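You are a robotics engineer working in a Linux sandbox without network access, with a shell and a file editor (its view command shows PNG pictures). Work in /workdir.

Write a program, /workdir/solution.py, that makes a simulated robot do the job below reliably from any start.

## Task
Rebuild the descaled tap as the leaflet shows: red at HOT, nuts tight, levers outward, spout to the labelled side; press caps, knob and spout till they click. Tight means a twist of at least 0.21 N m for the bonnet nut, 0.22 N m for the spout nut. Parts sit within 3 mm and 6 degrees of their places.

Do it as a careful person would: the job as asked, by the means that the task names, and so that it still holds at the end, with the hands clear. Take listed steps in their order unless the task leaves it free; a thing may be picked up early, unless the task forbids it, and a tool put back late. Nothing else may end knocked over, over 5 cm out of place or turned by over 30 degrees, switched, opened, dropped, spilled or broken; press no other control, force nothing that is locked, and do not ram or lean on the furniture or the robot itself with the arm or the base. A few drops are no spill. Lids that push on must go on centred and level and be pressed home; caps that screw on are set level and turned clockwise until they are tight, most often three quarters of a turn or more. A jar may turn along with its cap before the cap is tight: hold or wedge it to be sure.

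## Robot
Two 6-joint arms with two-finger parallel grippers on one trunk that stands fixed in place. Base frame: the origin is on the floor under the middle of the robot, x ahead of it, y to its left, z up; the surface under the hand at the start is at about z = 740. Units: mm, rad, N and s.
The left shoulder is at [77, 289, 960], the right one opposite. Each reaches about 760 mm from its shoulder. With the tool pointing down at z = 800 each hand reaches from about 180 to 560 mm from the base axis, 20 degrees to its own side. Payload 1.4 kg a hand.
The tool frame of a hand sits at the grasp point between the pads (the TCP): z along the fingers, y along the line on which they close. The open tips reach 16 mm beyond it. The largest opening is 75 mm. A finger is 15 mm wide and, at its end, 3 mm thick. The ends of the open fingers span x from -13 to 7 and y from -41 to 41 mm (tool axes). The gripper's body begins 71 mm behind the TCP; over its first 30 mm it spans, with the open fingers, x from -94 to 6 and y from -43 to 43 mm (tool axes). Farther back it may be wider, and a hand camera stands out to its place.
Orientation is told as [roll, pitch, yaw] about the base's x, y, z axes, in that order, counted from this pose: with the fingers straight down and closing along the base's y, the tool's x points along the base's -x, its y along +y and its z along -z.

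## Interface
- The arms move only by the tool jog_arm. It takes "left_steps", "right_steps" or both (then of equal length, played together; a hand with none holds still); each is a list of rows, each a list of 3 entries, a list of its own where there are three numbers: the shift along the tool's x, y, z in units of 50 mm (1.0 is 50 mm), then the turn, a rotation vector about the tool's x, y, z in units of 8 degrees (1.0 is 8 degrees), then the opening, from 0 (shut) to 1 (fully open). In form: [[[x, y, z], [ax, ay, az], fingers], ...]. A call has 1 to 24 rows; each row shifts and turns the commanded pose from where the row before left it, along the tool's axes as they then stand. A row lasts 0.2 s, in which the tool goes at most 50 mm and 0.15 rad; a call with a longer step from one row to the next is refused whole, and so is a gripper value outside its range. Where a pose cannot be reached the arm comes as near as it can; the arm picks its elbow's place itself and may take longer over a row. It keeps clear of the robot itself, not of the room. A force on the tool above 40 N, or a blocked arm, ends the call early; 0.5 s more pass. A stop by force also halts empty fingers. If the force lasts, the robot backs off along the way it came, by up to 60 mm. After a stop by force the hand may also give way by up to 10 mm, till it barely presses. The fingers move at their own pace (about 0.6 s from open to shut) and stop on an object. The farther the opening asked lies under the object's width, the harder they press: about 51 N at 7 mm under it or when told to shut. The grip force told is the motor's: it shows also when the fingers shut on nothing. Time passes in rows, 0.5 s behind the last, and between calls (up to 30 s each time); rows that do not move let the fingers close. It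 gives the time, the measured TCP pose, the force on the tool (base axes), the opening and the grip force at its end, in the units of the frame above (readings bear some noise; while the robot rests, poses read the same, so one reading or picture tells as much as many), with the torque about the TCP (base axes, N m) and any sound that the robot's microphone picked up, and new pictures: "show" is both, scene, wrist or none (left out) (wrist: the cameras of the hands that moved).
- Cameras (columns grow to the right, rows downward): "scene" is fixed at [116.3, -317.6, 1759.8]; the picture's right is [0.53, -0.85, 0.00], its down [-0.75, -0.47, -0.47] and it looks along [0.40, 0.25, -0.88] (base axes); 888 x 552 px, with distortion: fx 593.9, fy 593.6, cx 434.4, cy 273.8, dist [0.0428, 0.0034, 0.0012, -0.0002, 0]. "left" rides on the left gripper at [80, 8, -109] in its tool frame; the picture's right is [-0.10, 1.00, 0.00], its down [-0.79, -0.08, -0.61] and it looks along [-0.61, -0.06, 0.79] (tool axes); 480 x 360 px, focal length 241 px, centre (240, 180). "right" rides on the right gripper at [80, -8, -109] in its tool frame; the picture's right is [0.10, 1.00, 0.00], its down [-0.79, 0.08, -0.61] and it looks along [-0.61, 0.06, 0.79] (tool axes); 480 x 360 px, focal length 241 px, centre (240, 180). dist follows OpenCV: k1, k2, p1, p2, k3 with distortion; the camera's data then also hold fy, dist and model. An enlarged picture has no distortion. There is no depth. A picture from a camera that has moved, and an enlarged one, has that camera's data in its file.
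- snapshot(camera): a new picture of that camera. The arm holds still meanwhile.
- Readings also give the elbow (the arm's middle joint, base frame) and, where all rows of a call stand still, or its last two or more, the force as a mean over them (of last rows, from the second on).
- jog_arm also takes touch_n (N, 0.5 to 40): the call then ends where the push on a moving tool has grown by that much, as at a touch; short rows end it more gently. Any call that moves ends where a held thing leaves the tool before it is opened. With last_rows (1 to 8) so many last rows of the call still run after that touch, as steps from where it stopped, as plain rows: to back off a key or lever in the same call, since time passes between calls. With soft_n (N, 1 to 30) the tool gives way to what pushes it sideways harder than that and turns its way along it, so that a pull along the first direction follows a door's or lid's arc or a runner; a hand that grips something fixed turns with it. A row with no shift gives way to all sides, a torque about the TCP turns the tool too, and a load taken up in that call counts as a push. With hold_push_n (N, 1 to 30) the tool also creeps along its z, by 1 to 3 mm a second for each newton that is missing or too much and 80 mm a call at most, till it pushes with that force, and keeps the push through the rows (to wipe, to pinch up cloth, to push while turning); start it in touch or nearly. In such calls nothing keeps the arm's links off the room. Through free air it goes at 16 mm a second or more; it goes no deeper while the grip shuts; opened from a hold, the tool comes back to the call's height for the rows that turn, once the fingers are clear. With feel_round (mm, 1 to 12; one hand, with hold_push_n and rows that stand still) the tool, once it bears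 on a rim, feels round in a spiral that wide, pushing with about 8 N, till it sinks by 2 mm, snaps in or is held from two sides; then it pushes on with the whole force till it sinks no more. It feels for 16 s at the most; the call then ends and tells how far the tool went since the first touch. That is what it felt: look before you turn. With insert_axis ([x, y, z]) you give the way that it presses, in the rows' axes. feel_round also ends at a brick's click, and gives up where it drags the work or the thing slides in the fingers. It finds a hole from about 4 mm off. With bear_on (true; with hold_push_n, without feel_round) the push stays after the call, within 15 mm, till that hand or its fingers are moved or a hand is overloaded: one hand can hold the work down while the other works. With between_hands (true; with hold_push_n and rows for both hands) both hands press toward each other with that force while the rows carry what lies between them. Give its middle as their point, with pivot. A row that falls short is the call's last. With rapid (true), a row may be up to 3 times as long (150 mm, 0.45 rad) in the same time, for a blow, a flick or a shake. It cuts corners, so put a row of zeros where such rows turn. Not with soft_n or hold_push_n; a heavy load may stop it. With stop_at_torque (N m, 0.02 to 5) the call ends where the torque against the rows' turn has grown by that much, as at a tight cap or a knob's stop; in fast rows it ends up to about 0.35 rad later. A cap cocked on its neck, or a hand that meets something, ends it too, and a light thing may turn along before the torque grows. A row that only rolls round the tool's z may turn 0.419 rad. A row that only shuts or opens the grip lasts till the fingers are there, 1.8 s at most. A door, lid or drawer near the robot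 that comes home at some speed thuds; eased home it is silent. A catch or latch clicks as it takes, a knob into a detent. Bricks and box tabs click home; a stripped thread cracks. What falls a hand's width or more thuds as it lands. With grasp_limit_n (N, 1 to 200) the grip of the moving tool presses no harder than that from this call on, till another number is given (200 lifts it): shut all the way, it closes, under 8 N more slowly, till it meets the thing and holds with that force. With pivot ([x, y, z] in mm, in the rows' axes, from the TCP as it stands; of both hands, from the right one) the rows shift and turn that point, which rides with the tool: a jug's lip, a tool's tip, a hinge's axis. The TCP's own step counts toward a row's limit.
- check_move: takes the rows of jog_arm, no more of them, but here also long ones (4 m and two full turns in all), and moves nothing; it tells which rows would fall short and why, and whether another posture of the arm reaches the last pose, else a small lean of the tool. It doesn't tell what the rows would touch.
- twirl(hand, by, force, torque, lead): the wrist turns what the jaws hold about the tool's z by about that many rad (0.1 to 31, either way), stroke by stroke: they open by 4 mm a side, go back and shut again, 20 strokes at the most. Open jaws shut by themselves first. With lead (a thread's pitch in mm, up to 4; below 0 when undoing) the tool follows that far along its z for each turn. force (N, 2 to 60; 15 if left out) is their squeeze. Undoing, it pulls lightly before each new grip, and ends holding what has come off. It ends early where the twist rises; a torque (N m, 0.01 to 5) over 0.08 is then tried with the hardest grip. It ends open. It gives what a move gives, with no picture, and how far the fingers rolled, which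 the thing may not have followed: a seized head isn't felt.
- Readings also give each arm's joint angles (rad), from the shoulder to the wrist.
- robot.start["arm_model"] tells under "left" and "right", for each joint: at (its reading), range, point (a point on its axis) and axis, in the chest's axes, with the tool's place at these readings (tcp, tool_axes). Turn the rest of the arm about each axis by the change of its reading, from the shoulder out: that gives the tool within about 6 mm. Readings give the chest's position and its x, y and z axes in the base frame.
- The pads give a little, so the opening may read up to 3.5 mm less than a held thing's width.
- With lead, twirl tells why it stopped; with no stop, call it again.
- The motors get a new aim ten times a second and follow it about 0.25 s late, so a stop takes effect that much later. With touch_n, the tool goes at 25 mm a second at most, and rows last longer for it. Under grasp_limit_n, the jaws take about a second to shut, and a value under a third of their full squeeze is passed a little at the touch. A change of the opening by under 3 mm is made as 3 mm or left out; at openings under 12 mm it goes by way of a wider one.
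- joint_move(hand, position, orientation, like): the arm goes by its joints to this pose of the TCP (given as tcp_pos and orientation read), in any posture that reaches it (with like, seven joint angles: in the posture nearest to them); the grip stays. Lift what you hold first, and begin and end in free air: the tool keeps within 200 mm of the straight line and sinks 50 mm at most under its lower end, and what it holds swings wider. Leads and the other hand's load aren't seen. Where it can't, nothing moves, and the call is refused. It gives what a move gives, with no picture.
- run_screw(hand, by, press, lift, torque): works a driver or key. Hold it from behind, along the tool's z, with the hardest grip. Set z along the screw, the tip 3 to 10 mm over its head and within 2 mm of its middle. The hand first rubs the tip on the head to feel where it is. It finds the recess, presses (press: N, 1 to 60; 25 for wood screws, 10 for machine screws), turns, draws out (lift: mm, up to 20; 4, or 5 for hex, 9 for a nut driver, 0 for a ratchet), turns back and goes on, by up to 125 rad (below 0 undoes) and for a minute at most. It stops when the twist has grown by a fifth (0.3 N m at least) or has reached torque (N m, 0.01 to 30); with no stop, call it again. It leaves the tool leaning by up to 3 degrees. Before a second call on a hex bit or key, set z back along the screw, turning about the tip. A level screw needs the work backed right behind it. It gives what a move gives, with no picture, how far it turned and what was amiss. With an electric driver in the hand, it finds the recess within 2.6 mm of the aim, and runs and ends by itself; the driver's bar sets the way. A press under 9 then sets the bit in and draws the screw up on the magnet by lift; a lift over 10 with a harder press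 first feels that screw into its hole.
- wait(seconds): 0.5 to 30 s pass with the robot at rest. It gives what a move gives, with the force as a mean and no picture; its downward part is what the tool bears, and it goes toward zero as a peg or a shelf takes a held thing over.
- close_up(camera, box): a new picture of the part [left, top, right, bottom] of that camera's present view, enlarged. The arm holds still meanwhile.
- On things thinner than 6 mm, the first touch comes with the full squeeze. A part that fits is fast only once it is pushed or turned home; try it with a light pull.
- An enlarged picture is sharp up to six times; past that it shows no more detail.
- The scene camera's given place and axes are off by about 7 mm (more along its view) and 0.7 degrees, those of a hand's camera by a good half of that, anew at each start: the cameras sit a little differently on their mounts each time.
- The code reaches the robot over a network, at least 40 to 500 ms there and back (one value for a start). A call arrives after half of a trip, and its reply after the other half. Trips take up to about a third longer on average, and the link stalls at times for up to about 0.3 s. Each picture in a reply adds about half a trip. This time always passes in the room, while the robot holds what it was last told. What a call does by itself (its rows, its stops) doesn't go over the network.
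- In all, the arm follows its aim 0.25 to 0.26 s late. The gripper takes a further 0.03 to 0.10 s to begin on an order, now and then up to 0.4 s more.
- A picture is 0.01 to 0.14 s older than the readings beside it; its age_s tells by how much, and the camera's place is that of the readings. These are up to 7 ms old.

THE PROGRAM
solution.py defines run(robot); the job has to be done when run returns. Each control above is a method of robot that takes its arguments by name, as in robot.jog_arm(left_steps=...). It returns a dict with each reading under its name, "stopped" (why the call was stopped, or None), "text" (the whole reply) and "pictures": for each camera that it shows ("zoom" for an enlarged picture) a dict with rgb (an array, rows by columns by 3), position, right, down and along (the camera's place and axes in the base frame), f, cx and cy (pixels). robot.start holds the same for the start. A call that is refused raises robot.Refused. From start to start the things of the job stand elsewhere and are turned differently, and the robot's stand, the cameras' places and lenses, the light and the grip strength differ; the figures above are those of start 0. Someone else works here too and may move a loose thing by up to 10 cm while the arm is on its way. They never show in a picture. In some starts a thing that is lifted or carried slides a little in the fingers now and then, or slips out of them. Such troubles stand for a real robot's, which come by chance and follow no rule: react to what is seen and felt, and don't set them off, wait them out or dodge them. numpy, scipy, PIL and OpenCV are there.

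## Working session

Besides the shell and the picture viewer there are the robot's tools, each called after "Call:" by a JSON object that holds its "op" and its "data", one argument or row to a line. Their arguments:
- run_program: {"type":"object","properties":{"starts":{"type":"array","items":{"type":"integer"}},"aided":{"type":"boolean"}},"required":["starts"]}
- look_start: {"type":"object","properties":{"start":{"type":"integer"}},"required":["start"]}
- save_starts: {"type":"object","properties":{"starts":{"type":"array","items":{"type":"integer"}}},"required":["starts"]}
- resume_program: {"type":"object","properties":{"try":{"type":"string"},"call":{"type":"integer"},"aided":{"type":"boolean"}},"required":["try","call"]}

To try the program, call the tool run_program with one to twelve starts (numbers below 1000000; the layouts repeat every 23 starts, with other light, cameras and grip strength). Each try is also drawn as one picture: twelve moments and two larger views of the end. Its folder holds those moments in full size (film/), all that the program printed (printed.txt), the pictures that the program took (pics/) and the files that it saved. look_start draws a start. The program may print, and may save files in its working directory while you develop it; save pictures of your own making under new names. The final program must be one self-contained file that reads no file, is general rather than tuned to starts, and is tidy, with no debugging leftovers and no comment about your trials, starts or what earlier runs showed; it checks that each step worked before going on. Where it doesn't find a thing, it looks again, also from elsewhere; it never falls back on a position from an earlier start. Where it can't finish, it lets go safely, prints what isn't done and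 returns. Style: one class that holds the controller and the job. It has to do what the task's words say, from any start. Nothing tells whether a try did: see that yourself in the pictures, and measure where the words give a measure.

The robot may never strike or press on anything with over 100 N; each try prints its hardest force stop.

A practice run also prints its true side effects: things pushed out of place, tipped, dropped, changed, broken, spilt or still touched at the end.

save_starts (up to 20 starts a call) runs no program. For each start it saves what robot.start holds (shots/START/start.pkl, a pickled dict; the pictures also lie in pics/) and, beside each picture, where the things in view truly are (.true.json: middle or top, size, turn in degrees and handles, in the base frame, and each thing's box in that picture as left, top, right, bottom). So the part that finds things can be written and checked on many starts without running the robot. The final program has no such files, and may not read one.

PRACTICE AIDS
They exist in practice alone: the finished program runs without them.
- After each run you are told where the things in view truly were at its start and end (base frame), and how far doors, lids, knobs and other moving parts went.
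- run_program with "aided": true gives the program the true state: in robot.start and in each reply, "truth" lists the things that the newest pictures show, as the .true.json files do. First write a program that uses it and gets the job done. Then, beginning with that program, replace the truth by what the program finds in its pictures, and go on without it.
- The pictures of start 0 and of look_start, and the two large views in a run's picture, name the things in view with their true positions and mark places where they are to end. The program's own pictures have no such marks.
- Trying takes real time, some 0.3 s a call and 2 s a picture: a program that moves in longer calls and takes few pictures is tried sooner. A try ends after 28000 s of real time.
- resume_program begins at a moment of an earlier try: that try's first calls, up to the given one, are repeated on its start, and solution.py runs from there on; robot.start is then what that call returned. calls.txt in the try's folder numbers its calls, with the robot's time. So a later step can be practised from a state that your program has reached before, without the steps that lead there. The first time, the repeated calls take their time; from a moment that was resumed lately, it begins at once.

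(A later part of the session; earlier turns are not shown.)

```bash
cd /workdir && cat src/a_head.py src/b_solids.py src/b_tap.py src/b_uparts.py src/b_vkinds.py src/c_const.py
```

```text
"""Rebuilds the basin tap, part by part, in the order of its leaflet.

Lengths are in mm, angles in rad.  Poses are 4 x 4 matrices.  A small motion is six numbers: a shift, then a rotation
vector about a given point.
"""
import re
from contextlib import suppress
from itertools import product
from types import SimpleNamespace as Record

import cv2
import numpy as np
from scipy.optimize import least_squares
from scipy.spatial import cKDTree
from scipy.spatial.transform import Rotation

DEG = np.pi / 180
AHEAD, LEFT, UP = np.eye(3)
FINGERS_DOWN = np.diag([-1.0, 1.0, -1.0])
UNTURNED = np.zeros((1, 3))
TIPPED = np.vstack([UNTURNED] + [[np.cos(a), np.sin(a), 0] for a in np.arange(6) * np.pi / 3]) * 9 * DEG
JOINTS = [0, 1, 3, 4, 5, 6]
FINGERTIP, PAD = np.array([7.0, 0.0, 16.0]), np.array([0.5, 0.0, 12.0])
TIP_CORNERS, HEEL = np.array([FINGERTIP, [-6, 0, 16]]), np.array([[-94, 50, -64], [-94, -50, -64]])
CAMERA_BODY, CAMERA_RADIUS = np.array([87.0, 0.0, -118.0]), 30.0
SPARE = 16.0


# ---------------------------------------------------------------------------------------------------------------- poses

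def turn(vector):
    return cv2.Rodrigues(np.array(vector, float))[0]


def frame(position=(0, 0, 0), rotation=np.eye(3)):
    pose = np.eye(4)
    pose[:3, :3], pose[:3, 3] = rotation, position
    return pose


def inverse(pose):
    return frame(-pose[:3, :3].T @ pose[:3, 3], pose[:3, :3].T)


def apply(pose, points):
    return np.asarray(points, float) @ pose[:3, :3].T + pose[:3, 3]


def shifted(pose, by):
    return frame(pose[:3, 3] + by, pose[:3, :3])


def shifts(*ranges):
    """All shifts on a grid, as poses.  Each range is an array of vectors."""
    vectors = np.zeros((1, 3))
    for steps in ranges:
        vectors = (vectors[:, None] + steps).reshape(-1, 3)
    poses = np.tile(np.eye(4), (len(vectors), 1, 1))
    poses[:, :3, 3] = vectors
    return poses


def both_ways(direction, reach, step):
    return np.outer(np.arange(-int(reach / step), int(reach / step) + 1) * step, direction)


def motion(step, pivot):
    rotation = turn(step[3:])
    return frame(pivot + step[:3] - rotation @ pivot, rotation)


def difference(start, end):
    return np.r_[end[:3, 3] - start[:3, 3], cv2.Rodrigues(end[:3, :3] @ start[:3, :3].T)[0][:, 0]]


def leaning(tilt, yaw):
    """The tool's orientation with the fingers leaning by tilt from straight down toward the heading yaw."""
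    return turn([0, 0, yaw]) @ turn([0, -tilt, 0]) @ FINGERS_DOWN


def spin(angle, point=np.zeros(3)):
    """A turn about the vertical through a point."""
    return motion(np.array([0, 0, 0, 0, 0, angle]), point)


def lean_of(pose):
    return float(np.arccos(np.clip(pose[2, 2], -1, 1)))


def resting(place, yaw=0.0, tipped=0, height=0.0):
    """The pose of a thing over a place, with its top tipped by so many degrees toward the heading yaw."""
    return frame(place + height * UP, turn(yaw * UP) @ turn(tipped * DEG * LEFT))


def tipping(pose):
    """By how many degrees a thing at rest is tipped, in steps of six."""
    return 6 * round(lean_of(pose) / (6 * DEG)) if lean_of(pose) > 45 * DEG else 0


def bearing(vector):
    return float(np.arctan2(vector[1], vector[0]))


def wrap(angle, period=2 * np.pi):
    return (angle + period / 2) % period - period / 2


def unit(vectors):
    return vectors / np.maximum(np.linalg.norm(vectors, axis=-1, keepdims=True), 1e-9)


def best_first(entries):
    """Sorts entries by the score that each begins with."""
    return sorted(entries, key=lambda entry: -entry[0])


def norm(vector):
    return float(np.linalg.norm(vector))


# --------------------------------------------------------------------------------------------------------------- solids
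# A solid tells which of its edges may show from an eye point (as points and tangents), and which points lie inside it.

def segment(start, end, spacing=2.0):
    start, end = np.array(start, float), np.array(end, float)
    count = int(np.clip(norm(end - start) / spacing, 2, 30))
    points = start + (np.arange(count)[:, None] + 0.5) / count * (end - start)
    return np.hstack([points, np.tile(unit(end - start), (count, 1))])


def circle(radius, z):
    count = int(np.clip(3 * radius, 20, 56))
    angles = (np.arange(count) + 0.5) * 2 * np.pi / count
    c, s = np.cos(angles), np.sin(angles)
    return np.column_stack([radius * c, radius * s, np.full(count, z), -s, c, np.zeros(count)])


def thinned(points):
    return points[np.unique(np.round(points / 4), axis=0, return_index=True)[1]]


def lathe(profile, pose=np.eye(4), sides=0, rims=None, bends=()):
    """A body of revolution.  The (r, z) profile runs up the outside; with sides, its widest part is a prism.  Of its
    corners, the rims always show as edges and the bends only as outline."""
    profile = np.array(profile, float)
    widest, low, high = profile[:, 0].max(), profile[:, 1].min(), profile[:, 1].max()
    section = np.zeros((int(10 * (high - low)) + 5, int(10 * widest) + 5), np.uint8)
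    cv2.fillPoly(section, [np.round(10 * (profile - [0, low]) + [0, 2]).astype(np.int32)], 1)
    section = cv2.erode(section, np.ones((3, 3), np.uint8)) > 0
    angles = (np.arange(sides + 1) + 0.5) * 2 * np.pi / max(sides, 1)
    corners = np.column_stack([np.cos(angles), np.sin(angles)]) * widest / np.cos(np.pi / max(sides, 3))
    fixed = [np.zeros((0, 6))]
    for r, z in profile if rims is None else profile[rims]:
        if sides and r == widest:
            fixed += [segment([*a, z], [*b, z]) for a, b in zip(corners, corners[1:])]
        elif r > 0:
            fixed.append(circle(r, z))
    walls = [(a, b) for a, b in zip(profile, profile[1:]) if b[1] - a[1] > 2]

    def edges(eye):
        found = list(fixed)
        for i in bends:
            ring = circle(*profile[i])
            ray = eye - ring[:, :3]
            outward = (ray[:, :2] * ring[:, :2]).sum(1) / profile[i, 0]
            below, above = (dz * outward - dr * ray[:, 2] for dr, dz in np.diff(profile[i - 1:i + 2], axis=0))
            found.append(ring[below * above < 0])
        for (r0, z0), (r1, z1) in walls:
            if sides and r0 == r1 == widest:
                found += [segment([*a, z0], [*a, z1]) for a in corners[1:]]
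                continue
            cosine = (r0 + (r1 - r0) / (z1 - z0) * (eye[2] - z0)) / max(np.hypot(*eye[:2]), 1e-6)
            for sign in (1, -1) if abs(cosine) < 0.95 else ():
                angle = np.arctan2(eye[1], eye[0]) + sign * np.arccos(cosine)
                way = np.array([np.cos(angle), np.sin(angle)])
                found.append(segment([*(r0 * way), z0], [*(r1 * way), z1], 1.5))
        return np.vstack(found)

    def inside(p):
        r = np.hypot(p[..., 0], p[..., 1])
        if sides:
            flat = r * np.cos(wrap(np.arctan2(p[..., 1], p[..., 0]), 2 * np.pi / sides))
            r = np.maximum(flat, np.minimum(r, widest - 1))
        return section[np.clip(10 * (p[..., 2] - low) + 2.5, 0, len(section) - 1).astype(int),
                       np.minimum(10 * r + 0.5, section.shape[1] - 1).astype(int)]

    reach = 1.16 * widest
    levels = np.vstack([np.linspace(a, b, int(norm(b - a) / 6) + 2) for a, b in zip(profile, profile[1:])])
    skin = np.vstack([circle(r * (reach / widest if sides else 1), z)[::2, :3] for r, z in levels])
    return Record(pose=pose, edges=edges, inside=inside, skin=thinned(skin), low=np.array([-reach, -reach, low]),
                  high=np.array([reach, reach, high]))


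def rod(start, end, radius):
    """A cylinder of which only the flanks show."""
    way = np.array(end, float) - start
    rotation = Rotation.align_vectors([way], [UP])[0].as_matrix()
    return lathe([(0, 0), (radius, 0), (radius, norm(way)), (0, norm(way))], frame(start, rotation), rims=[])


def block(low, high, lines=()):
    """A box that hides what is behind it, and shows the given lines."""
    low, high = np.array(low, float), np.array(high, float)
    fixed = np.vstack([np.zeros((0, 6))] + [segment(a, b, 4) for a, b in lines])
    x, y = np.meshgrid(*(np.linspace(a, b, int((b - a) / 9) + 2) for a, b in zip(low[:2], high[:2])))
    skin = np.column_stack([x.ravel(), y.ravel(), np.full(x.size, high[2])])
    return Record(pose=np.eye(4), edges=lambda eye: fixed, skin=skin, low=low, high=high,
                  inside=lambda p: ((p > low + 0.1) & (p < high - 0.1)).all(-1))


def board(x, y, z, rounding):
    """A board with rounded edges that lies on the table."""
    half, middle = np.array([x, y, z / 2]) - rounding, np.array([0, 0, z / 2])
    solids = []
    for along, first, second in np.eye(3), np.eye(3)[[1, 2, 0]], np.eye(3)[[2, 0, 1]]:
        solids.append(block(middle - half - rounding * along, middle + half + rounding * along))
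        for corner in first + second, first - second, second - first, -first - second:
            solids.append(rod(middle + half * (corner - along), middle + half * (corner + along), rounding))
    return solids


def squashed(solid, ratio):
    """A rubber ring that is pinched to a ratio of its width along y."""
    scale = np.array([1, ratio, 1])
    return Record(pose=solid.pose, edges=lambda eye: solid.edges(eye / scale) * np.tile(scale, 2), skin=solid.skin * scale,
                  inside=lambda p: solid.inside(p / scale), low=solid.low * scale, high=solid.high * scale)


def skin(body):
    return np.vstack([apply(body.pose @ solid.pose, solid.skin) for solid in body.solids])


def finger_thickness(z):
    return np.interp(z, [-62, -15, 14], [27, 8, 2.3])


def fingers(width):
    """The gripper at an opening, in the tool's frame."""
    def inside(p):
        x, y, z = p[..., 0], np.abs(p[..., 1]) - width / 2, p[..., 2]
        return (x < 8) & (x > 0.925 * (z - 14) - 7.5) & (z < 15.5) & (y > 0.2) & (y < finger_thickness(z) + 1.5)

    half = max(46, width / 2 + 32)
    return [Record(pose=np.eye(4), inside=inside, low=np.array([-80, low, -64]), high=np.array([8, low + 30, 16]))
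            for low in (width / 2, -width / 2 - 30)] + [block([-94, -half, -100], [14, half, -64])]


def gripper_gap(points, narrow, wide):
    """How near points in the tool's frame come to the hand, while its opening goes from narrow to wide."""
    def outside(*excess):
        excess = np.array(excess)
        return (np.linalg.norm(np.maximum(excess, 0), axis=0) + np.minimum(excess.max(0), 0)).min(initial=200)

    x, y, z = points[:, 0], np.abs(points[:, 1]), points[:, 2]
    return min(outside(np.maximum(x - 7, 0.73 * (0.925 * (z - 16) - 6 - x)), np.maximum(z - 16, -71 - z),
                       np.maximum(narrow / 2 - y, y - wide / 2 - finger_thickness(z))),
               outside(np.maximum(x - 8, -94 - x), y - max(48, wide / 2 + 30), np.maximum(z + 64, -105 - z)),
               outside(np.hypot(x + 44, y) - 52, np.maximum(z + 100, -280 - z)),
               outside(np.maximum(x - 80, -x), y - 20, np.abs(z + 122) - 18),
               outside(np.linalg.norm(points - CAMERA_BODY, axis=1) - CAMERA_RADIUS))


def fingertips(width):
    """The outline of the fingertips as the hand's camera sees it, in the tool's frame."""
    edges = []
    for side in (1, -1):
        for start, end, spacing in (((6, 0, 14.2), (-5, 0, 14.2), 1), ((-7, 0, 13.1), (-26.4, 0, -7.8), 2),
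                                    ((7, 2.5, 13.2), (7, 7.8, -13.8), 2), ((7, 0.3, 14.2), (7, 2, 14.2), 0.2)):
            edges.append(segment(*((np.array(p) + [0, width / 2, 0]) * [1, side, 1] for p in (start, end)), spacing))
    return np.vstack(edges)


def hidden(points, eye, bodies):
    """Which points the bodies hide from the eye."""
    result = np.zeros(len(points), bool)
    for body in bodies:
        for solid in body.solids:
            local = inverse(body.pose @ solid.pose)
            start = apply(local, points)
            ray = apply(local, eye) - start
            ray[np.abs(ray) < 1e-9] = 1e-9
            a, b = (solid.low - start) / ray, (solid.high - start) / ray
            near, far = np.maximum(np.minimum(a, b).max(1), 0), np.minimum(np.maximum(a, b).min(1), 1)
            hit = np.flatnonzero((near < far) & ~result)
            if len(hit):
                steps = near[hit, None] + (far - near)[hit, None] * np.linspace(0.02, 0.98, 32)
                result[hit] = solid.inside(start[hit, None] + ray[hit, None] * steps[..., None]).any(1)
    return result


# ------------------------------------------------------------------------------------------------------------- pictures

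def project(view, points):
    local = (points - view.pose[:3, 3]) @ view.pose[:3, :3]
    return local[..., :2] / np.maximum(local[..., 2:], 1) * view.f + view.centre


def in_picture(view, pixels, margin=3):
    return ((pixels > margin) & (pixels < np.array(view.image.shape[1::-1]) - 1 - margin)).all(-1)


def pixels_per_mm(view, point):
    return view.f / max((point - view.pose[:3, 3]) @ view.pose[:3, 2], 1)


def normals(view, edges):
    along = project(view, edges[:, :3] + 0.1 * edges[:, 3:]) - project(view, edges[:, :3])
    return unit(along[:, ::-1] * [1, -1])


def move_edges(pose, edges):
    return np.hstack([apply(pose, edges[:, :3]), edges[:, 3:] @ pose[:3, :3].T])


def outline(view, bodies, others=(), margin=3):
    """The edges of the bodies that show in a view, when the other bodies stand there too."""
    eye, edges = view.pose[:3, 3], []
    for body in bodies:
        for solid in body.solids:
            pose = body.pose @ solid.pose
            edges.append(move_edges(pose, solid.edges(apply(inverse(pose), eye))))
    edges = np.vstack(edges)
    edges = edges[in_picture(view, project(view, edges[:, :3]), margin)]
    return edges[~hidden(edges[:, :3], eye, [*bodies, *others])]


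def edge_maps(view, blur):
    """How much each pixel looks like an edge, for eight directions of its normal."""
    blur = max(1.0, round(2 * blur) / 2)
    if blur not in view.maps:
        gx, gy = (cv2.Sobel(view.image, cv2.CV_32F, *way) / 8 for way in ((1, 0), (0, 1)))
        across = [np.linalg.norm(gx * np.cos(a) + gy * np.sin(a), axis=2) for a in np.arange(8, dtype='f') * np.pi / 8]
        maps = [np.maximum(across[i] - 1.5 * across[(i + 4) % 8] - view.noise, 0) for i in range(8)]
        view.maps[blur] = np.stack([cv2.GaussianBlur(m / (m + 3), (0, 0), blur) for m in maps]) * np.hypot(1, blur / 1.5)
        view.maps[blur][:, [0, -1]] = view.maps[blur][:, :, [0, -1]] = 0
    return view.maps[blur]


def rate(view, edges, motions, blur):
    """How well the edges match the picture after each of the motions."""
    maps = edge_maps(view, blur)
    normal = normals(view, edges)
    direction = np.round(np.arctan2(normal[:, 1], normal[:, 0]) / np.pi * 8).astype(int) % 8
    moved = edges[:, :3] @ motions[:, :3, :3].transpose(0, 2, 1) + motions[:, None, :3, 3]
    pixels = np.clip(project(view, moved) + 0.5, 0, [maps.shape[2] - 1, maps.shape[1] - 1]).astype(int)
    return maps[direction, pixels[..., 1], pixels[..., 0]].mean(1)


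def colour_at(view, points):
    """The logarithm of the colour that most of these points have in a view."""
< truncated lines 351-363 >
...ye = skin(body), view.pose[:3, 3]
    low, high = points.min(0), points.max(0)
    around = circle((high - low)[:2].max() * 0.58 + 7, low[2])[:, :3] + (low + high) / 2 * [1, 1, 0]
    return colour_at(view, points[~hidden(points, eye, [body, *others])]) - colour_at(view, around)


def nearest_edges(view, pixels, normal, reach):
    """Looks along each normal for a strong edge close by.  Returns the offsets and strengths."""
    offsets = np.arange(-reach - 1, reach + 1.01, 0.5)
    profile = 0
    for aside in (-1.5, 0, 1.5):
        at = (pixels[:, None] + normal[:, None] * offsets[:, None] + aside * normal[:, None, ::-1] * [1, -1]).astype('f')
        profile = profile + cv2.remap(view.image, at[..., 0], at[..., 1], cv2.INTER_CUBIC, borderMode=cv2.BORDER_REPLICATE)
    slope = np.linalg.norm(profile[:, 2:] - profile[:, :-2], axis=2) / 3
    before, middle, after, offsets = slope[:, :-2], slope[:, 1:-1], slope[:, 2:], offsets[2:-2]
    merit = (middle >= before) & (middle > after) & (middle > 0.6 + 1.7 * view.noise)
    merit = merit * np.sqrt(middle) * np.exp(-0.5 * (offsets / (0.6 * reach)) ** 2)
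    best = np.arange(len(pixels)), merit.argmax(1)
    a, b, c = before[best], middle[best], after[best]
    return offsets[best[1]] + 0.25 * (a - c) / np.minimum(a - 2 * b + c, -1e-6), b * (merit[best] > 0)


def align(sights, pivot, spread, reaches, start=np.eye(4)):
    """Finds the rigid motion that lays edges onto their pictures.  sights are (view, edges); spread is how far each of
    the six numbers of the motion may be expected to go.  Returns the motion, its information and the matched share."""
    prior, moved, share = np.diag(1 / np.square(spread)), start, 0.0
    information = prior
    sights = [(view, edges) for view, edges in sights if len(edges)]
    for reach in reaches if sights else ():
        matches = []
        for view, edges in sights:
            now = move_edges(moved, edges)
            pixels, normal = project(view, now[:, :3]), normals(view, now)
            offset, strength = nearest_edges(view, pixels, normal, reach * view.grain)
            matches.append((view, edges[:, :3], normal, pixels + normal * offset[:, None], strength / (strength + 3)))
        for _ in range(4):
            step = difference(frame(pivot), moved @ frame(pivot))
            information, pull, hits = prior.copy(), -prior @ step, []
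            for view, points, normal, seen, trust in matches:
                points = apply(moved, points)
                pixels, depth = project(view, points), (points - view.pose[:3, 3]) @ view.pose[:3, 2]
                error = ((seen - pixels) * normal).sum(1) / view.grain
                slope = np.column_stack([normal * view.f, -((pixels - view.centre) * normal).sum(1)])
                slope = slope @ view.pose[:3, :3].T / (depth[:, None] * view.grain)
                jacobian = np.hstack([slope, np.cross(points - apply(moved, pivot), slope)])
                weight = trust / (1 + (3.5 * error / reach) ** 2) / (0.5 * reach) ** 2
                information += jacobian.T @ (jacobian * weight[:, None])
                pull += jacobian.T @ (weight * error)
                hits.append((np.abs(error) < 0.8) & (trust > 0))
            moved = motion(np.linalg.solve(information, pull), apply(moved, pivot)) @ moved
            share = sum(map(np.sum, hits)) / max(sum(map(len, hits)), 30)
    return moved, information, share


def search(views, body, grid, turns, blur, others=()):
    """Tries a body at each of the turns and shifts.  Returns the mean score of the best pose, and that pose.  Poses are
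    ranked by what their edges score beyond chance, so that hiding edges neither helps nor hurts."""
    best = -np.inf, -1.0, body.pose
    for vector in turns:
        trial = Record(pose=frame(body.pose[:3, 3], turn(vector) @ body.pose[:3, :3]), solids=body.solids)
        sights = [(view, outline(view, [trial], others, -60)[::2]) for view in views]
        count = sum(len(edges) for _, edges in sights)
        total = sum(rate(view, edges, grid, blur) * len(edges) for view, edges in sights if len(edges))
        if count and total.max() - 0.25 * count > best[0]:
            best = total.max() - 0.25 * count, total.max() / count, grid[total.argmax()] @ trial.pose
    return best[1:]


def refine(views, body, pivot, spread, others=()):
    """Fits a body's pose to the views.  Returns the share of its edges that then show where they should."""
    for reaches in (4, 3), (2.5, 2, 1.5):
        sights = [(view, outline(view, [body], others)) for view in views]
        moved, _, share = align(sights, apply(body.pose, pivot), spread, reaches)
        body.pose = moved @ body.pose
    return share


def level_grid(reach, step):
    return shifts(both_ways(AHEAD, reach, step), both_ways(LEFT, reach, step))


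# --------------------------------------------------------------------------------------------------------------- models
# The tap's frame stands on the table under the middle post, with -x toward the labels.

SIDE_POST = 76.0
GUIDE = 33.0


def tap_solids():
    solids = board(58, 130, 30.3, 2.5) + [block([-42, -95, 30], [42, 95, 49.5])]
    for side in (1, -1):
        corners = [(-58.1, side * y, z) for y, z in ((56, 9.7), (96, 9.7), (96, 23.7), (56, 23.7), (56, 9.7))]
        solids += [block([0, 0, 0], [1, 1, 1], zip(corners, corners[1:])),
                   lathe([(0, 49), (4.2, 49), (4.2, 50), (0, 50)], frame([-32, side * 61, 0]), rims=[2]),
                   lathe([(0, 50), (12.8, 50), (12.8, 79.6), (12.6, 80), (9.9, 80), (8.7, 78.9), (8.7, 58), (0, 58)],
                         frame([0, side * SIDE_POST, 0]), rims=[3, 5])]
    return solids + [
        lathe([(0, 50), (12.8, 50), (12.8, 66), (8.8, 66), (8.8, 79.3), (8.3, 80), (6, 80), (5.05, 79), (5.05, 58), (0, 58)],
              rims=[2, 4, 7]),
        lathe([(0, 50), (6.75, 50), (6.75, 68), (4, 68), (3.15, 67.2), (3.15, 50)], frame([GUIDE, 0, 0]), rims=[2, 4])]


def rack_solids():
    return board(22, 110, 38, 1)


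STUB, RISER, BOW, DROP, TUBE = 32.5, 86.3, 48, 22, 8.9


def spout_solids():
    """The riser is left without edges: its chrome mirrors streaks that look more like its outline than its outline does."""
    angles = np.linspace(0, np.pi, 11)
    bow = np.column_stack([BOW * (1 - np.cos(angles)), 0 * angles, STUB + RISER + BOW * np.sin(angles)])
    foot = lathe([(0, 0), (3.7, 0), (4.7, 1), (4.7, STUB), (12.5, STUB), (12.5, STUB + 5.8), (TUBE, STUB + 8.6),
                  (TUBE, STUB + 14), (0, STUB + 14)], rims=[1, 2, 4, 5, 6])
    riser = rod((STUB + 13) * UP, bow[0], TUBE)
    riser.edges = lambda eye: np.zeros((0, 6))
    outlet = lathe([(0, -DROP), (10.1, -DROP), (10.1, 12 - DROP), (TUBE, 12 - DROP), (TUBE, 0), (0, 0)], frame(bow[-1]),
                   rims=[1, 2])
    return [foot, riser, outlet] + [rod(a, b, TUBE) for a, b in zip(bow, bow[1:])]


SHAPES = {
    'ring': [lathe([(14.3, 0), (24, 0), (24.45, 0.45), (24.45, 6.9), (23.5, 8), (14.3, 8), (13.55, 7.1), (13.55, 0.8)],
                   rims=[2, 3, 4, 5, 6, 7])],
    'washer': [lathe([(3.5, 0), (7.8, 0), (8.25, 0.45), (8.25, 9.55), (7.8, 10), (4.3, 10), (3.5, 9.2)], rims=[2, 3, 6],
                     bends=[4])],
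    'seal': [lathe([(9.9, 0), (12, 0), (12.45, 0.45), (12.45, 9.55), (12, 10), (9.9, 10), (9.2, 9.3), (9.2, 0.7)],
                   rims=[2, 3, 6, 7], bends=[4])],
    'cartridge': [lathe([(0, 0), (6.5, 0), (7.5, 1), (7.5, 14), (11.45, 14), (11.45, 18), (7.5, 18), (7.5, 33), (6.5, 34),
                         (3.9, 34), (3.9, 53), (2.9, 54), (0, 54)], rims=[2, 4, 5, 6, 7, 9, 10, 11], bends=[8])],
    'bonnet nut': [lathe([(13.2, 0), (16, 0), (16, 14), (7.83, 14), (7.83, 10), (13.2, 10)], sides=6,
                         rims=[0, 1, 2, 3])],
    'spout nut': [lathe([(13.2, 0), (17.9, 0), (17.9, 28), (13.2, 40), (6.8, 40), (5.55, 38.5), (5.55, 30), (13.2, 22)],
                        rims=[0, 1, 3, 4, 5])],
    'bell': [lathe([(21, 0), (23.45, 0), (23.45, 25), (22.3, 30), (19, 36.5), (13.5, 42), (7.95, 42), (7.95, 39), (21, 27)],
                   rims=[0, 1, 5, 6], bends=[2, 3, 4])],
    'lever': [lathe([(4.2, 0), (12, 0), (12.5, 0.5), (12.5, 12.5), (12, 13), (5.1, 13), (4.2, 12.1)], rims=[2, 3, 5, 6]),
              lathe([(0, 12), (3.8, 12), (6.2, 56), (5.4, 62), (2.3, 65.3), (0, 65.3)],
                    frame([0, 0, 7], turn([0, np.pi / 2, 0])), rims=[4], bends=[2, 3])],
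    'cap': [lathe([(4.9, 0), (8.95, 0), (8.95, 7.2), (8.05, 10.25), (4.5, 11.6), (0, 12), (0, 7), (4.1, 7), (4.1, 0.8)],
                  rims=[0, 1, 2, 3, 8], bends=[4])],
    'rod': [lathe([(0, 0), (2, 0), (2.95, 1), (2.95, 89), (2, 90), (0, 90)], rims=[2, 3, 4])],
    'knob': [lathe([(3.7, 0), (8, 0), (8, 7.75), (8, 13.6), (6.95, 15.6), (5.25, 17.3), (0, 18), (0, 7), (3, 7), (3, 0.7)],
                   rims=[0, 1, 2], bends=[3, 4, 5])],
    'spout': spout_solids(),
}


def kind(hold, width, squeeze, gates, seat, sights, period=0, headings=(), tilts=range(8, 57, 6), entry=7.0, play=0.6):
    """How a kind of part is handled.  hold: how high up the fingertips take it; width and squeeze (N): the grip there.
    gates: the heights over the table at which its bottom meets something on its way down; entry: how far it is taken
    past each; play: how far off it may be there; seat: the height at which it ends.  sights: the (x, z, span) of what is
    looked at meanwhile.  Parts that are not round have a period, and the headings from which the hand can take them.
    Angles are in degrees."""
    return Record(hold=hold * UP, width=width, squeeze=squeeze, gates=gates, entry=entry, play=play, seat=seat,
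                  sights=sights, period=period * DEG, keyed=period == 360, headings=np.array(headings) * DEG,
                  tilts=np.array(tilts) * DEG, opening=width + SPARE)


KINDS = {
    'ring': kind(1.2, 48.9, 40, (80,), 50, [(0, -6, 98)]),
    'seal': kind(2, 24.9, 20, (80,), 66, [(0, -2, 70)], entry=1),
    'washer': kind(3.5, 16.5, 20, (80,), 56, [(0, -2, 70)], entry=1),
    'cartridge': kind(21, 15, 40, (80,), 66, [(0, 17, 85)], tilts=range(8, 69, 6)),
    'bonnet nut': kind(2, 32, 40, (120, 90), 74, [(0, -3, 70)], 60, range(30, 360, 60)),
    'spout nut': kind(10, 35.8, 40, (80,), 58, [(0, 12, 76)]),
    'bell': kind(8, 46.9, 40, (120, 88, 61), 58, [(0, 10, 94)]),
    'lever': kind(2, 25, 40, (120,), 100, [(20, 0, 90)], 360, [*range(-30, 31, 15), *range(135, 226, 15)]),
    'cap': kind(3.5, 17.9, 30, (120,), 113.5, [(0, -4, 70)]),
    'rod': kind(70, 5.9, 30, (68,), 50, [(0, 10, 70), (0, 62, 90)]),
    'knob': kind(4, 16, 45, (140,), 133, [(0, -22, 115)]),
    'spout': kind(STUB + 30, 2 * TUBE, 200, (98,), 98 - STUB, [(0, 22, 90), (BOW, 120, 170)], 360,
                  [*range(100, 131, 3), *range(230, 261, 3)], range(62, 75, 3), 10, 1.3),
}

# Rubber parts are held by closing the fingers only to these openings.
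SOFT = {'seal': 17.0, 'washer': 13.3}

# Parts that sit tight: the opening with which the fingertips push them home, and the height at which they bear on them.
PUSHED = {'seal': (19.5, 10), 'washer': (0, 10), 'cartridge': (0, 54), 'cap': (0, 12), 'knob': (0, 18)}
CLICKING = 'cap', 'knob', 'spout'

# What the parts weigh (N), where that is enough to bend the arm.
WEIGHTS = {'spout': 1.3}

# Parts that stay free to swing: the point by which they are set straight, its width, and how far off it may end.
HANDLES = {'lever': ((47, 0, 3), 11.5, 2.2), 'knob': ((0, 0, 4), 16, 2.0)}

# A lever hangs a little till its cap is on; a seal that tips off its post stays hooked on it.
DROOP = motion(np.array([0, 0, 0, 0, 4 * DEG, 0]), 12.5 * AHEAD)
HOOKED = resting(3 * AHEAD, tipped=52, height=10)

# The colours of parts against the table's, as logarithms of ratios; how high the parts in the rack stand.
TINTS = {('seal', None): (-0.4, 0.07, -0.44), ('washer', None): (-0.72, -0.88, -1.0), ('knob', None): (-0.1, -0.3, -0.8),
         ('bonnet nut', None): (-0.13, -0.22, -0.95), ('cap', 'red'): (0.5, -0.6, -0.8), ('cap', 'blue'): (-0.5, -0.3, 0.1)}
RACKED = {'cartridge': 24, 'rod': 0, 'spout': 38 - STUB}

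# How a part may come to rest after a fall: by how many degrees it is tipped, and how high its bottom's middle is then.
FALLEN = {'seal': {90: 12.45}, 'washer': {90: 8.25}, 'cartridge': {102: 15},
          'bonnet nut': {90: 16, 180: 14}, 'spout nut': {90: 17.9, 180: 40}, 'bell': {90: 23.45, 108: 30.5, 180: 42},
          'cap': {90: 8.95, 180: 12}, 'knob': {90: 8, 180: 18}}

# The leaflet's steps: each part, its colour, and its post (1 on the HOT side, -1 on the COLD side, 0 in the middle).
STEPS = [('ring', None, 1), ('ring', None, 0), ('ring', None, -1),
         ('seal', None, 0), ('washer', None, 1), ('washer', None, -1),
         ('cartridge', 'red', 1), ('cartridge', 'blue', -1),
         ('bonnet nut', None, 1), ('bonnet nut', None, -1), ('spout nut', None, 0),
         ('bell', None, 1), ('bell', None, -1), ('lever', None, -1), ('lever', None, 1),
         ('cap', 'red', 1), ('cap', 'blue', -1), ('rod', None, 0), ('knob', None, 0), ('spout', None, 0)]

# The joints: how far each trails its aim (moving up, moving down), and how it answers a short kick.
LAG = np.array([[6, 30, 12, 22, 18, 15], [-6, -37, -25, -22, -18, -15]]) / 1000
KICK = np.array([15, 45, 0, 30, 26, 19]) / 1000
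PULSE_YIELD = np.array([0.45, 0.6, 1, 0.44, 0.33, 0.37])
LONGEST_PULSE = np.array([5, 8, 1, 14, 14, 20]) / 1000
SCATTER = np.array([1.5, 2.0, 0, 0.8, 0.6, 0.6]) / 1000
SHOULDER, ELBOW = 1, 2
STIFFNESS = np.array([80, 80, 80, 10, 10, 10]) * 1000.0
STRAIGHTEST_ELBOW = 0.5

# How far an arm's joint zeros, base and camera may be off, and what a calibrated arm still misses.
CALIBRATION_SPREAD = np.r_[[0.03] * 6, 14, 14, 2.5, 0.004, 0.004, 0.015, 0.3, 0.3, 0.3, [0.005] * 3]
MODEL_ERROR = np.array([0.8, 0.8, 0.8, 0.004, 0.004, 0.004])

TABLE = 740.0
OVERHEAD = 235.0
HOVER = 4.0
TRAVEL_GAP = 20.0
STROKE = 60 * DEG
TIGHT = 0.4
ASKEW = 7 * DEG
RELAY_COST = 12.0
ATTEMPTS = 7
PUSHES = np.array([2, 5, 8, 11, 15, 19, 23, 27, 31, 34])


class Setback(Exception):
    """A step did not work as planned."""


class TapBuilder:
    def __init__(self, robot):
        self.robot, self.clicked = robot, False
        self.scene_camera = self.camera_pose(robot.start['pictures']['scene'])
        self.arms = self.left, self.right = self.make_arm('left'), self.make_arm('right')
        self.tap, self.rack, self.hot_side = None, None, 0
        self.parts = [Record(name=name, colour=colour, kind=KINDS[name], solids=SHAPES[name], state='lost', pose=None,
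                             seat=None, grip=None, width=0.0, route=None, tried=[], on_post=False, jammed=False, sag=0.0)
                      for name, colour, _ in STEPS]

    @staticmethod
    def camera_pose(picture):
        axes = np.array([picture['right'], picture['down'], picture['along']]).T
        return frame(picture['position'], Rotation.from_matrix(axes).as_matrix())
```

```bash
cd /workdir && cat src/m_motion.py src/n_see.py
```

```text
    # ------------------------------------------------------------------------------------------------------ kinematics

    def make_arm(self, name):
        start = self.robot.start
        model = start['arm_model'][name]
        chest = frame(start['chest position'], np.array(start['chest axes']).T)
        tool = Rotation.from_matrix(np.array(model['tool_axes']).T).as_matrix()
        arm = Record(name=name, side=1 if name == 'left' else -1, at=np.array(model['at'])[JOINTS],
                     limits=np.array(model['range'])[JOINTS], points=apply(chest, np.array(model['point'])[JOINTS]),
                     axes=unit(np.array(model['axis'])[JOINTS] @ chest[:3, :3].T), home=chest @ frame(model['tcp'], tool),
                     base=np.eye(4), zero=np.zeros(6), lag=LAG.copy(), kick=np.zeros((2, 6)),
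                     opening=75.0, sightings=[], fit=np.zeros(18), held=None, in_step=False, post=None,
                     fingers_seen=False)
        arm.q, arm.aim = arm.at.copy(), arm.at.copy()
        self.read(arm, start)
        arm.mount = inverse(arm.reading) @ self.camera_pose(start['pictures'][name])
        arm.given_mount = arm.mount.copy()
        return arm

    @staticmethod
    def forward(arm, q):
        """The tool's pose and Jacobian at the joint angles q."""
        rotation, shift, points, axes = np.eye(3), np.zeros(3), [], []
        for point, axis, angle in zip(arm.points, arm.axes, q - arm.at):
            points.append(rotation @ point + shift)
            axes.append(rotation @ axis)
            rotation = rotation @ turn(axis * angle)
            shift = points[-1] - rotation @ point
        pose, axes = frame(shift, rotation) @ arm.home, np.array(axes)
        return pose, np.vstack([np.cross(axes, pose[:3, 3] - points).T, axes.T])

    def solve(self, arm, pose, q=None):
        """The joint readings at which the tool truly stands at pose, or None if that is out of reach."""
        goal, weight = inverse(arm.base) @ pose, np.array([1, 1, 1, 200, 200, 200])
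        if q is None:
            q = np.array([bearing(goal[:3, 3] - arm.points[0]), 0.8, 1.2, 0.9, 1.57, 0.0])
        q = q + arm.zero
        low, high = arm.limits[:, 0] + 0.06, arm.limits[:, 1] - 0.06
        low[2] = STRAIGHTEST_ELBOW
        for _ in range(25):
            now, jacobian = self.forward(arm, q)
            error = difference(now, goal) * weight
            if norm(error) < 0.02:
                return q - arm.zero
            step = np.linalg.lstsq(jacobian * weight[:, None], error, rcond=None)[0]
            q = np.clip(q + step / max(1, 2.5 * np.abs(step).max()), low, high)
        return None

    def tool(self, arm, q=None):
        """Where the tool truly is, now or at the joint readings q."""
        return arm.base @ self.forward(arm, arm.zero + (arm.q if q is None else q))[0]

    def jacobian(self, arm, point, q=None):
        """How a point that rides with the tool moves, and how the tool turns, with each joint."""
        pose, jacobian = self.forward(arm, arm.zero + (arm.q if q is None else q))
        jacobian = np.kron(np.eye(2), arm.base[:3, :3]) @ jacobian
        jacobian[:3] += np.cross(jacobian[3:].T, point - (arm.base @ pose)[:3, 3]).T
        return jacobian

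    # ---------------------------------------------------------------------------------------------------------- motion

    def read(self, arm, reply):
        rotation = Rotation.from_euler('xyz', reply[arm.name + '_orientation']).as_matrix() @ FINGERS_DOWN
        arm.reading = frame(reply[arm.name + '_tcp_pos'], rotation)
        arm.width, arm.grip = reply[arm.name + '_width'], reply[arm.name + '_grasp_force']
        arm.force, arm.torque = (np.array(reply[arm.name + key]) for key in ('_contact_force', '_wrist_torque'))
        q = np.array(reply[arm.name + '_joint angles'])[JOINTS]
        pose, jacobian = self.forward(arm, q)
        weight = np.array([3, 3, 3, 1000, 1000, 1000])
        arm.q = q + np.linalg.lstsq(np.vstack([jacobian * weight[:, None], 1400 * np.eye(6)]),
                                    np.r_[difference(pose, arm.reading) * weight, np.zeros(6)], rcond=None)[0]

    def call(self, control, **arguments):
        try:
            reply = getattr(self.robot, control)(**arguments)
        except self.robot.Refused as refusal:
            raise Setback(f'the robot refused: {refusal}') from refusal
        if 'left_tcp_pos' in reply:
            for arm in self.arms:
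                self.read(arm, reply)
        self.clicked |= bool(re.search('heard:.*(snap|click)', reply.get('text', '')))
        return reply

    def synchronise(self, arm):
        """Gives the arm an absolute command, so that the aim of its motors is known again.  Where the robot will not
        take one, the aim is taken to be where the arm is."""
        pose = self.forward(arm, arm.q)[0]
        orientation = Rotation.from_matrix(pose[:3, :3] @ FINGERS_DOWN).as_euler('xyz')
        arm.aim = arm.q.copy()
        with suppress(Setback):
            self.call('joint_move', hand=arm.name, position=pose[:3, 3].tolist(), orientation=orientation.tolist())
            arm.in_step = True

    def send(self, arm, aims, **options):
        """Plays joint aims as rows.  Returns why the robot stopped, or None."""
        if not arm.in_step:
            self.synchronise(arm)
        rows, row_aims, aim, pose = [], [], arm.aim, self.forward(arm, arm.aim)[0]
        for goal in aims:
            step = difference(pose, self.forward(arm, goal)[0])
            pieces = int(max(norm(step[:3]) / 48, norm(step[3:]) / 0.14)) + 1
            for piece in range(1, pieces + 1):
                row_aims.append(aim + (goal - aim) * piece / pieces)
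                after = self.forward(arm, row_aims[-1])[0]
                step = difference(np.eye(4), inverse(pose) @ after)
                rows.append([(step[:3] / 50).tolist(), (step[3:] / (8 * DEG)).tolist(), min(arm.opening / 75, 1.0)])
                pose = after
            aim = goal
        calls = -(-len(rows) // 24)
        for batch in np.array_split(np.arange(len(rows)), calls):
            reply = self.call('jog_arm', **{arm.name + '_steps': [rows[i] for i in batch]}, **options)
            arm.aim = row_aims[batch[-1]]
            if reply['stopped'] or 'out of reach' in reply['text']:
                arm.aim, arm.in_step = arm.q.copy(), False
                return reply['stopped'] or 'it fell short'
        return None

    @staticmethod
    def led(arm, q, travel=0.0):
        """The aim that brings the joints to q against their load, and their friction when they move the way of travel."""
        middle, half = arm.lag.mean(0) + (arm.held.sag if arm.held else 0), (arm.lag[0] - arm.lag[1]) / 2
        return q + middle + half * np.clip(travel / 0.001, -1, 1)

    def follow(self, arm, path, **options):
        """Moves along a path of joint readings, slowing down toward its end so as not to overshoot.  Learns from the end
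        how far each joint trails its aim."""
        lengths = np.abs(np.diff([arm.q, *path], axis=0)).max(1)
        pieces = (lengths / (0.018 + 0.45 * (lengths.sum() - lengths.cumsum()))).astype(int) + 1
        path = np.vstack([np.linspace(a, b, count + 1)[1:] for a, b, count in zip([arm.q, *path], path, pieces)])
        travel = np.diff(np.vstack([arm.q, path]), axis=0)
        aims = [self.led(arm, q, way) for q, way in zip(path, travel)]
        before = arm.q
        stopped = self.send(arm, aims + aims[-1:], **options)
        OUT.setdefault('ends', []).append((self.robot.n, arm.name, arm.held and arm.held.name, arm.q, path[-1], travel[-1], arm.aim, difference(self.tool(arm, path[-1]), self.tool(arm))))  # DEV
        if not stopped:
            for j in np.flatnonzero((np.abs(travel[-1]) > 0.001) & ((arm.q - before) * np.sign(travel[-1]) > 0.03)):
                way = int(travel[-1, j] < 0)
                arm.lag[way, j] += 0.5 * np.clip((arm.aim - self.led(arm, arm.q, travel[-1]))[j], -0.015, 0.015)
        return stopped

    def line(self, arm, start, end, stride, q):
        """Joint readings along a straight line between two poses of the tool."""
        step = difference(start, end)
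        count = int(max(norm(step[:3]), 250 * norm(step[3:])) / stride) + 1
        path = []
        for i in range(1, count + 1):
            found = self.solve(arm, motion(step * i / count, start[:3, 3]) @ start, path[-1] if path else q)
            if found is not None:
                path.append(found)
            elif i == count:
                raise Setback('a pose is out of reach')
        return path

    def lines(self, arm, poses, stride):
        path = [arm.q]
        for start, end in zip([self.tool(arm), *poses], poses):
            path += self.line(arm, start, end, stride, path[-1])
        return path[1:]

    def move(self, arm, pose, stride=20, **options):
        return self.follow(arm, self.lines(arm, [pose], stride), **options)

    def loaded(self, arm, q, force, point):
        """The aim at which the tool, held up at q, pushes straight down at a point with that force."""
        bend = self.jacobian(arm, point, q)[:3].T @ (-force * UP) / STIFFNESS
        return self.led(arm, q, bend) + bend

    def ease(self, arm):
        """Takes the load off an arm, a little at a time, without moving it."""
        aim = self.led(arm, arm.q)
        self.send(arm, np.linspace(arm.aim, aim, int(np.abs(aim - arm.aim).max() / 0.04) + 2)[1:])

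    def set_fingers(self, arm, opening, **options):
        arm.opening = opening
        self.send(arm, [arm.aim] * 3, **options)

    def pulse(self, arm, step):
        """Moves the joints by a few mrad each with one short kick, as they would stick and jump under a steady aim."""
        step = step / max(1.0, (np.abs(step) / LONGEST_PULSE).max())
        sign, size, way = np.sign(step), np.abs(step), ((step < 0).astype(int), np.arange(6))
        before, rest = arm.q, self.led(arm, arm.q)
        kick = sign * (KICK + arm.kick[way] + size / PULSE_YIELD)
        self.expect(self.send(arm, [rest, rest, rest + kick, rest + step, rest + step]))
        gone = sign * (arm.q - before)
        OUT.setdefault('pulses', []).append((arm.name, before, step, kick, arm.q - before))  # DEV
        change = np.where(gone < 0.0005, np.maximum(size, 0.0012), 0.5 * (size - gone)) / PULSE_YIELD
        arm.kick[way] = np.clip(arm.kick[way] + np.abs(sign) * np.clip(change, -0.008, 0.005), -0.6 * KICK, 0.6 * KICK)
        crept = (arm.q - before) * (sign == 0)
        arm.lag -= np.clip(crept, -0.004, 0.004) * (np.abs(crept) > 0.003)

    def settle(self, arm, pose, point, tolerance, tries, slack=3 * DEG):
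        """Brings a point of the tool to within tolerance of where it is with the tool at pose."""
        scale = np.r_[tolerance, 3 * DEG, 3 * DEG, slack]
        for _ in range(tries):
            now = self.tool(arm) @ frame(point)
            error = difference(now, pose @ frame(point)) / scale
            step = self.best_step(self.jacobian(arm, now[:3, 3]) / scale[:, None], error)
            if np.abs(error).max() < 1 or not step.any():
                return
            self.pulse(arm, step)

    @staticmethod
    def best_step(jacobian, error):
        """The joint step that is likely to leave the least error, given that every joint that moves also scatters.
        The elbow is left out: it jumps too far."""
        best, least = np.zeros(6), np.inf
        reach = np.linalg.norm(jacobian, axis=0)
        for choice in range(1, 64):
            used = np.array([choice >> j & 1 for j in range(6)], bool)
            step = np.zeros(6)
            step[used] = np.linalg.lstsq(np.vstack([jacobian[:, used], np.diag(0.2 * reach[used])]),
                                         np.r_[error, np.zeros(used.sum())], rcond=None)[0]
            cost = norm(error - jacobian @ step) ** 2 + norm(reach * np.hypot(0.25 * step, SCATTER * used)) ** 2
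            if cost < least and not used[ELBOW] and np.abs(step[used]).min() > 0.0006:
                best, least = step, cost
        return best

    def dip(self, arm, depth):
        """Lowers the tool with the shoulder alone, so that the other joints keep still, and gently, so that it stops on
        whatever it meets.  Returns how far it sank."""
        before, rest = self.tool(arm), self.led(arm, arm.q)
        goal = arm.q[SHOULDER] + depth / -self.jacobian(arm, before[:3, 3])[2, SHOULDER]
        lead, aim = 0.9 * LAG[0, SHOULDER], rest.copy()
        while lead < 1.7 * LAG[0, SHOULDER] and goal - arm.q[SHOULDER] > 0.002:
            start, aim = aim, rest.copy()
            aim[SHOULDER] = goal + lead + (arm.held.sag[SHOULDER] if arm.held else 0)
            self.expect(self.send(arm, [*np.linspace(start, aim, int(norm(aim - start) / 0.008) + 2)[1:], aim]))
            print('      dip lead %.0f left %.1f' % (lead * 1000, (goal - arm.q[SHOULDER]) * 1000), arm.force)  # DEV
            lead += np.clip(goal - arm.q[SHOULDER], 0.004, 0.012)
        return before[2, 3] - self.tool(arm)[2, 3]


    def bear_down(self, arm, point, done, limit, listening=False):
        """Pushes down at a point, harder and harder, till done() holds or the robot stops.  The shoulder alone moves;
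        the other joints only take up their share of the load.  A click between two calls would go unheard, so while it is
        listening for one, each push rises and falls within a call."""
        rest, bend = self.led(arm, arm.q), -self.jacobian(arm, point)[2] / STIFFNESS
        for force in PUSHES[PUSHES <= limit]:
            rest[SHOULDER] = arm.q[SHOULDER] + LAG[0, SHOULDER]
            aim = rest + force * bend
            aims = [*np.linspace(arm.aim, aim, 5)[1:], aim]
            if listening:
                aims += [aim] * 5 + list(np.linspace(aim, rest + 0.5 * force * bend, 4)[1:])
            stopped = self.send(arm, aims)
            print('    bear', force, arm.force)  # DEV
            if stopped or done():
                return
    # ---------------------------------------------------------------------------------------------------------- seeing

    @staticmethod
    def make_view(picture, pose):
        rgb = picture['rgb']
        if 'dist' in picture:
            given, plain = (np.array([[picture['f'], 0, picture['cx'] - 0.5], [0, fy, picture['cy'] - 0.5], [0, 0, 1]])
                            for fy in (picture.get('fy', picture['f']), picture['f']))
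            rgb = cv2.undistort(rgb, given, np.array(picture['dist'], float), None, plain)
        image = cv2.GaussianBlur(rgb.astype('f'), (0, 0), 0.8)
        image = (130 * ((image + 8) / (np.median(image) + 8)) ** 0.7).astype('f')
        noise = float(np.percentile(np.linalg.norm(cv2.Sobel(image, cv2.CV_32F, 1, 0) / 8, axis=2), 45))
        return Record(rgb=rgb, image=image, noise=noise, pose=pose, f=picture['f'], maps={}, grain=1.0,
                      centre=np.array([picture['cx'], picture['cy']]) - 0.5)

    def camera(self, arm):
        return self.scene_camera if arm is None else self.tool(arm) @ arm.mount

    def look(self, arm=None, at=None, span=0.0):
        """A picture from a hand's camera, or the scene's: all of it, or span mm round a point."""
        name = arm.name if arm else 'scene'
        if at is None:
            return self.make_view(self.call('snapshot', camera=name)['pictures'][name], self.camera(arm))
        lens = self.robot.start['pictures'][name]
        size = np.array(lens['rgb'].shape[1::-1])
        whole = Record(pose=self.camera(arm), f=lens['f'], centre=np.array([lens['cx'], lens['cy']]))
        half = size * np.clip(span * pixels_per_mm(whole, at) / size[1], 1 / 6, 1) / 2
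        middle = np.clip(project(whole, at), half, size - half)
        box = np.round(np.r_[middle - half, middle + half]).astype(int).tolist()
        view = self.make_view(self.call('close_up', camera=name, box=box)['pictures']['zoom'], whole.pose)
        view.grain = np.sqrt(view.f / lens['f'])
        return view

    def grippers(self):
        return [Record(pose=self.tool(arm), solids=fingers(arm.width)) for arm in self.arms]

    def landmarks(self):
        """The tap with all that is fast on it so far, and the things that may hide it."""
        fast = [part for part in self.parts if part.state == 'fitted' and part.name not in ('rod', 'knob', 'spout')]
        others = [body for body in self.bodies()[1:] + [arm.held for arm in self.arms if arm.held]
                  if not any(body is part for part in fast)]
        return [self.tap] + fast, others + self.grippers()

    def locate_camera(self, view, rough):
        """Corrects a view's pose by the tap in its picture.  Returns the information gained, or None."""
        pivot, before, (fixed, others) = apply(view.pose, [0, 0, 150]), view.pose, self.landmarks()
        edges = outline(view, fixed, others)
        if len(edges) < 60:
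            return None
        spread, starts, best = np.array([3, 3, 3, 0.015, 0.015, 0.015]) * (6 if rough else 2), [], (0.5, before, None)
        steps = both_ways(1, 12 * DEG if rough else 3 * DEG, 0.6 * DEG).ravel()
        turns = np.stack(np.meshgrid(steps, steps, steps[len(steps) // 4:-len(steps) // 4:3]), -1).reshape(-1, 3)
        motions = np.tile(np.eye(4), (len(turns), 1, 1))
        motions[:, :3, :3] = Rotation.from_rotvec(turns @ before[:3, :3].T).as_matrix()
        for depth in (0, -15, 15, -30, 30) if rough else (0,):
            motions[:, :3, 3] = before[:3, 3] - motions[:, :3, :3] @ (before[:3, 3] + depth * before[:3, 2])
            starts.append(motions[rate(view, edges[::3], motions, 2.5).argmax()].copy())
        for moved in starts:
            view.pose = before
            view.pose = inverse(align([(view, edges)], pivot, spread, (8, 6, 4), moved)[0]) @ before
            moved, information, share = align([(view, outline(view, fixed, others))], pivot, spread, (3, 2, 1.5))
            if share > best[0]:
                best = share, inverse(moved) @ view.pose, information
        view.pose = best[1]
        print('    tap seen %.2f' % best[0], difference(before @ frame([0, 0, 150]), view.pose @ frame([0, 0, 150]))[:3])  # DEV
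        return best[2]

    @staticmethod
    def locate_fingers(arm, views):
        """Corrects the mount of a hand's camera by where its fingertips show.  Returns whether they did."""
        sights = [(Record(**{**vars(view), 'pose': arm.given_mount}), fingertips(arm.width)) for view in views]
        motions = shifts(*(both_ways(axis, 10, 1.0) for axis in np.eye(3)))
        moved = motions[sum(rate(view, edges, motions, 1.5) for view, edges in sights).argmax()]
        moved, _, share = align(sights, np.array([0, 0, 10.0]), [4, 4, 4, 0.003, 0.003, 0.003], (3, 2, 1.5), moved)
        if share > 0.55:
            arm.given_mount = inverse(moved) @ arm.given_mount
            arm.mount = arm.given_mount.copy()
        return share > 0.55

    def calibrate(self, arm, view, information):
        """Adds a sighting of the tap, and refits the arm's base, joint zeros and camera to all of them."""
        root = np.linalg.cholesky(np.linalg.inv(np.linalg.inv(information) + np.diag(np.square(MODEL_ERROR)))).T
        arm.sightings = arm.sightings[:8] + arm.sightings[8:][-15:] + [(arm.q, view.pose, root)]
        ahead = frame([0, 0, 150])

        def adopt(x):
            arm.zero, arm.base = x[:6], motion(x[6:12], arm.points[0])
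            arm.mount = motion(x[12:], np.zeros(3)) @ arm.given_mount

        def misfit(scaled):
            adopt(scaled * CALIBRATION_SPREAD)
            return np.concatenate([scaled] + [root @ difference(self.tool(arm, q) @ arm.mount @ ahead, seen @ ahead)
                                              for q, seen, root in arm.sightings])

        arm.fit = least_squares(misfit, arm.fit, loss='soft_l1', f_scale=2.0, max_nfev=8).x
        adopt(arm.fit * CALIBRATION_SPREAD)
```

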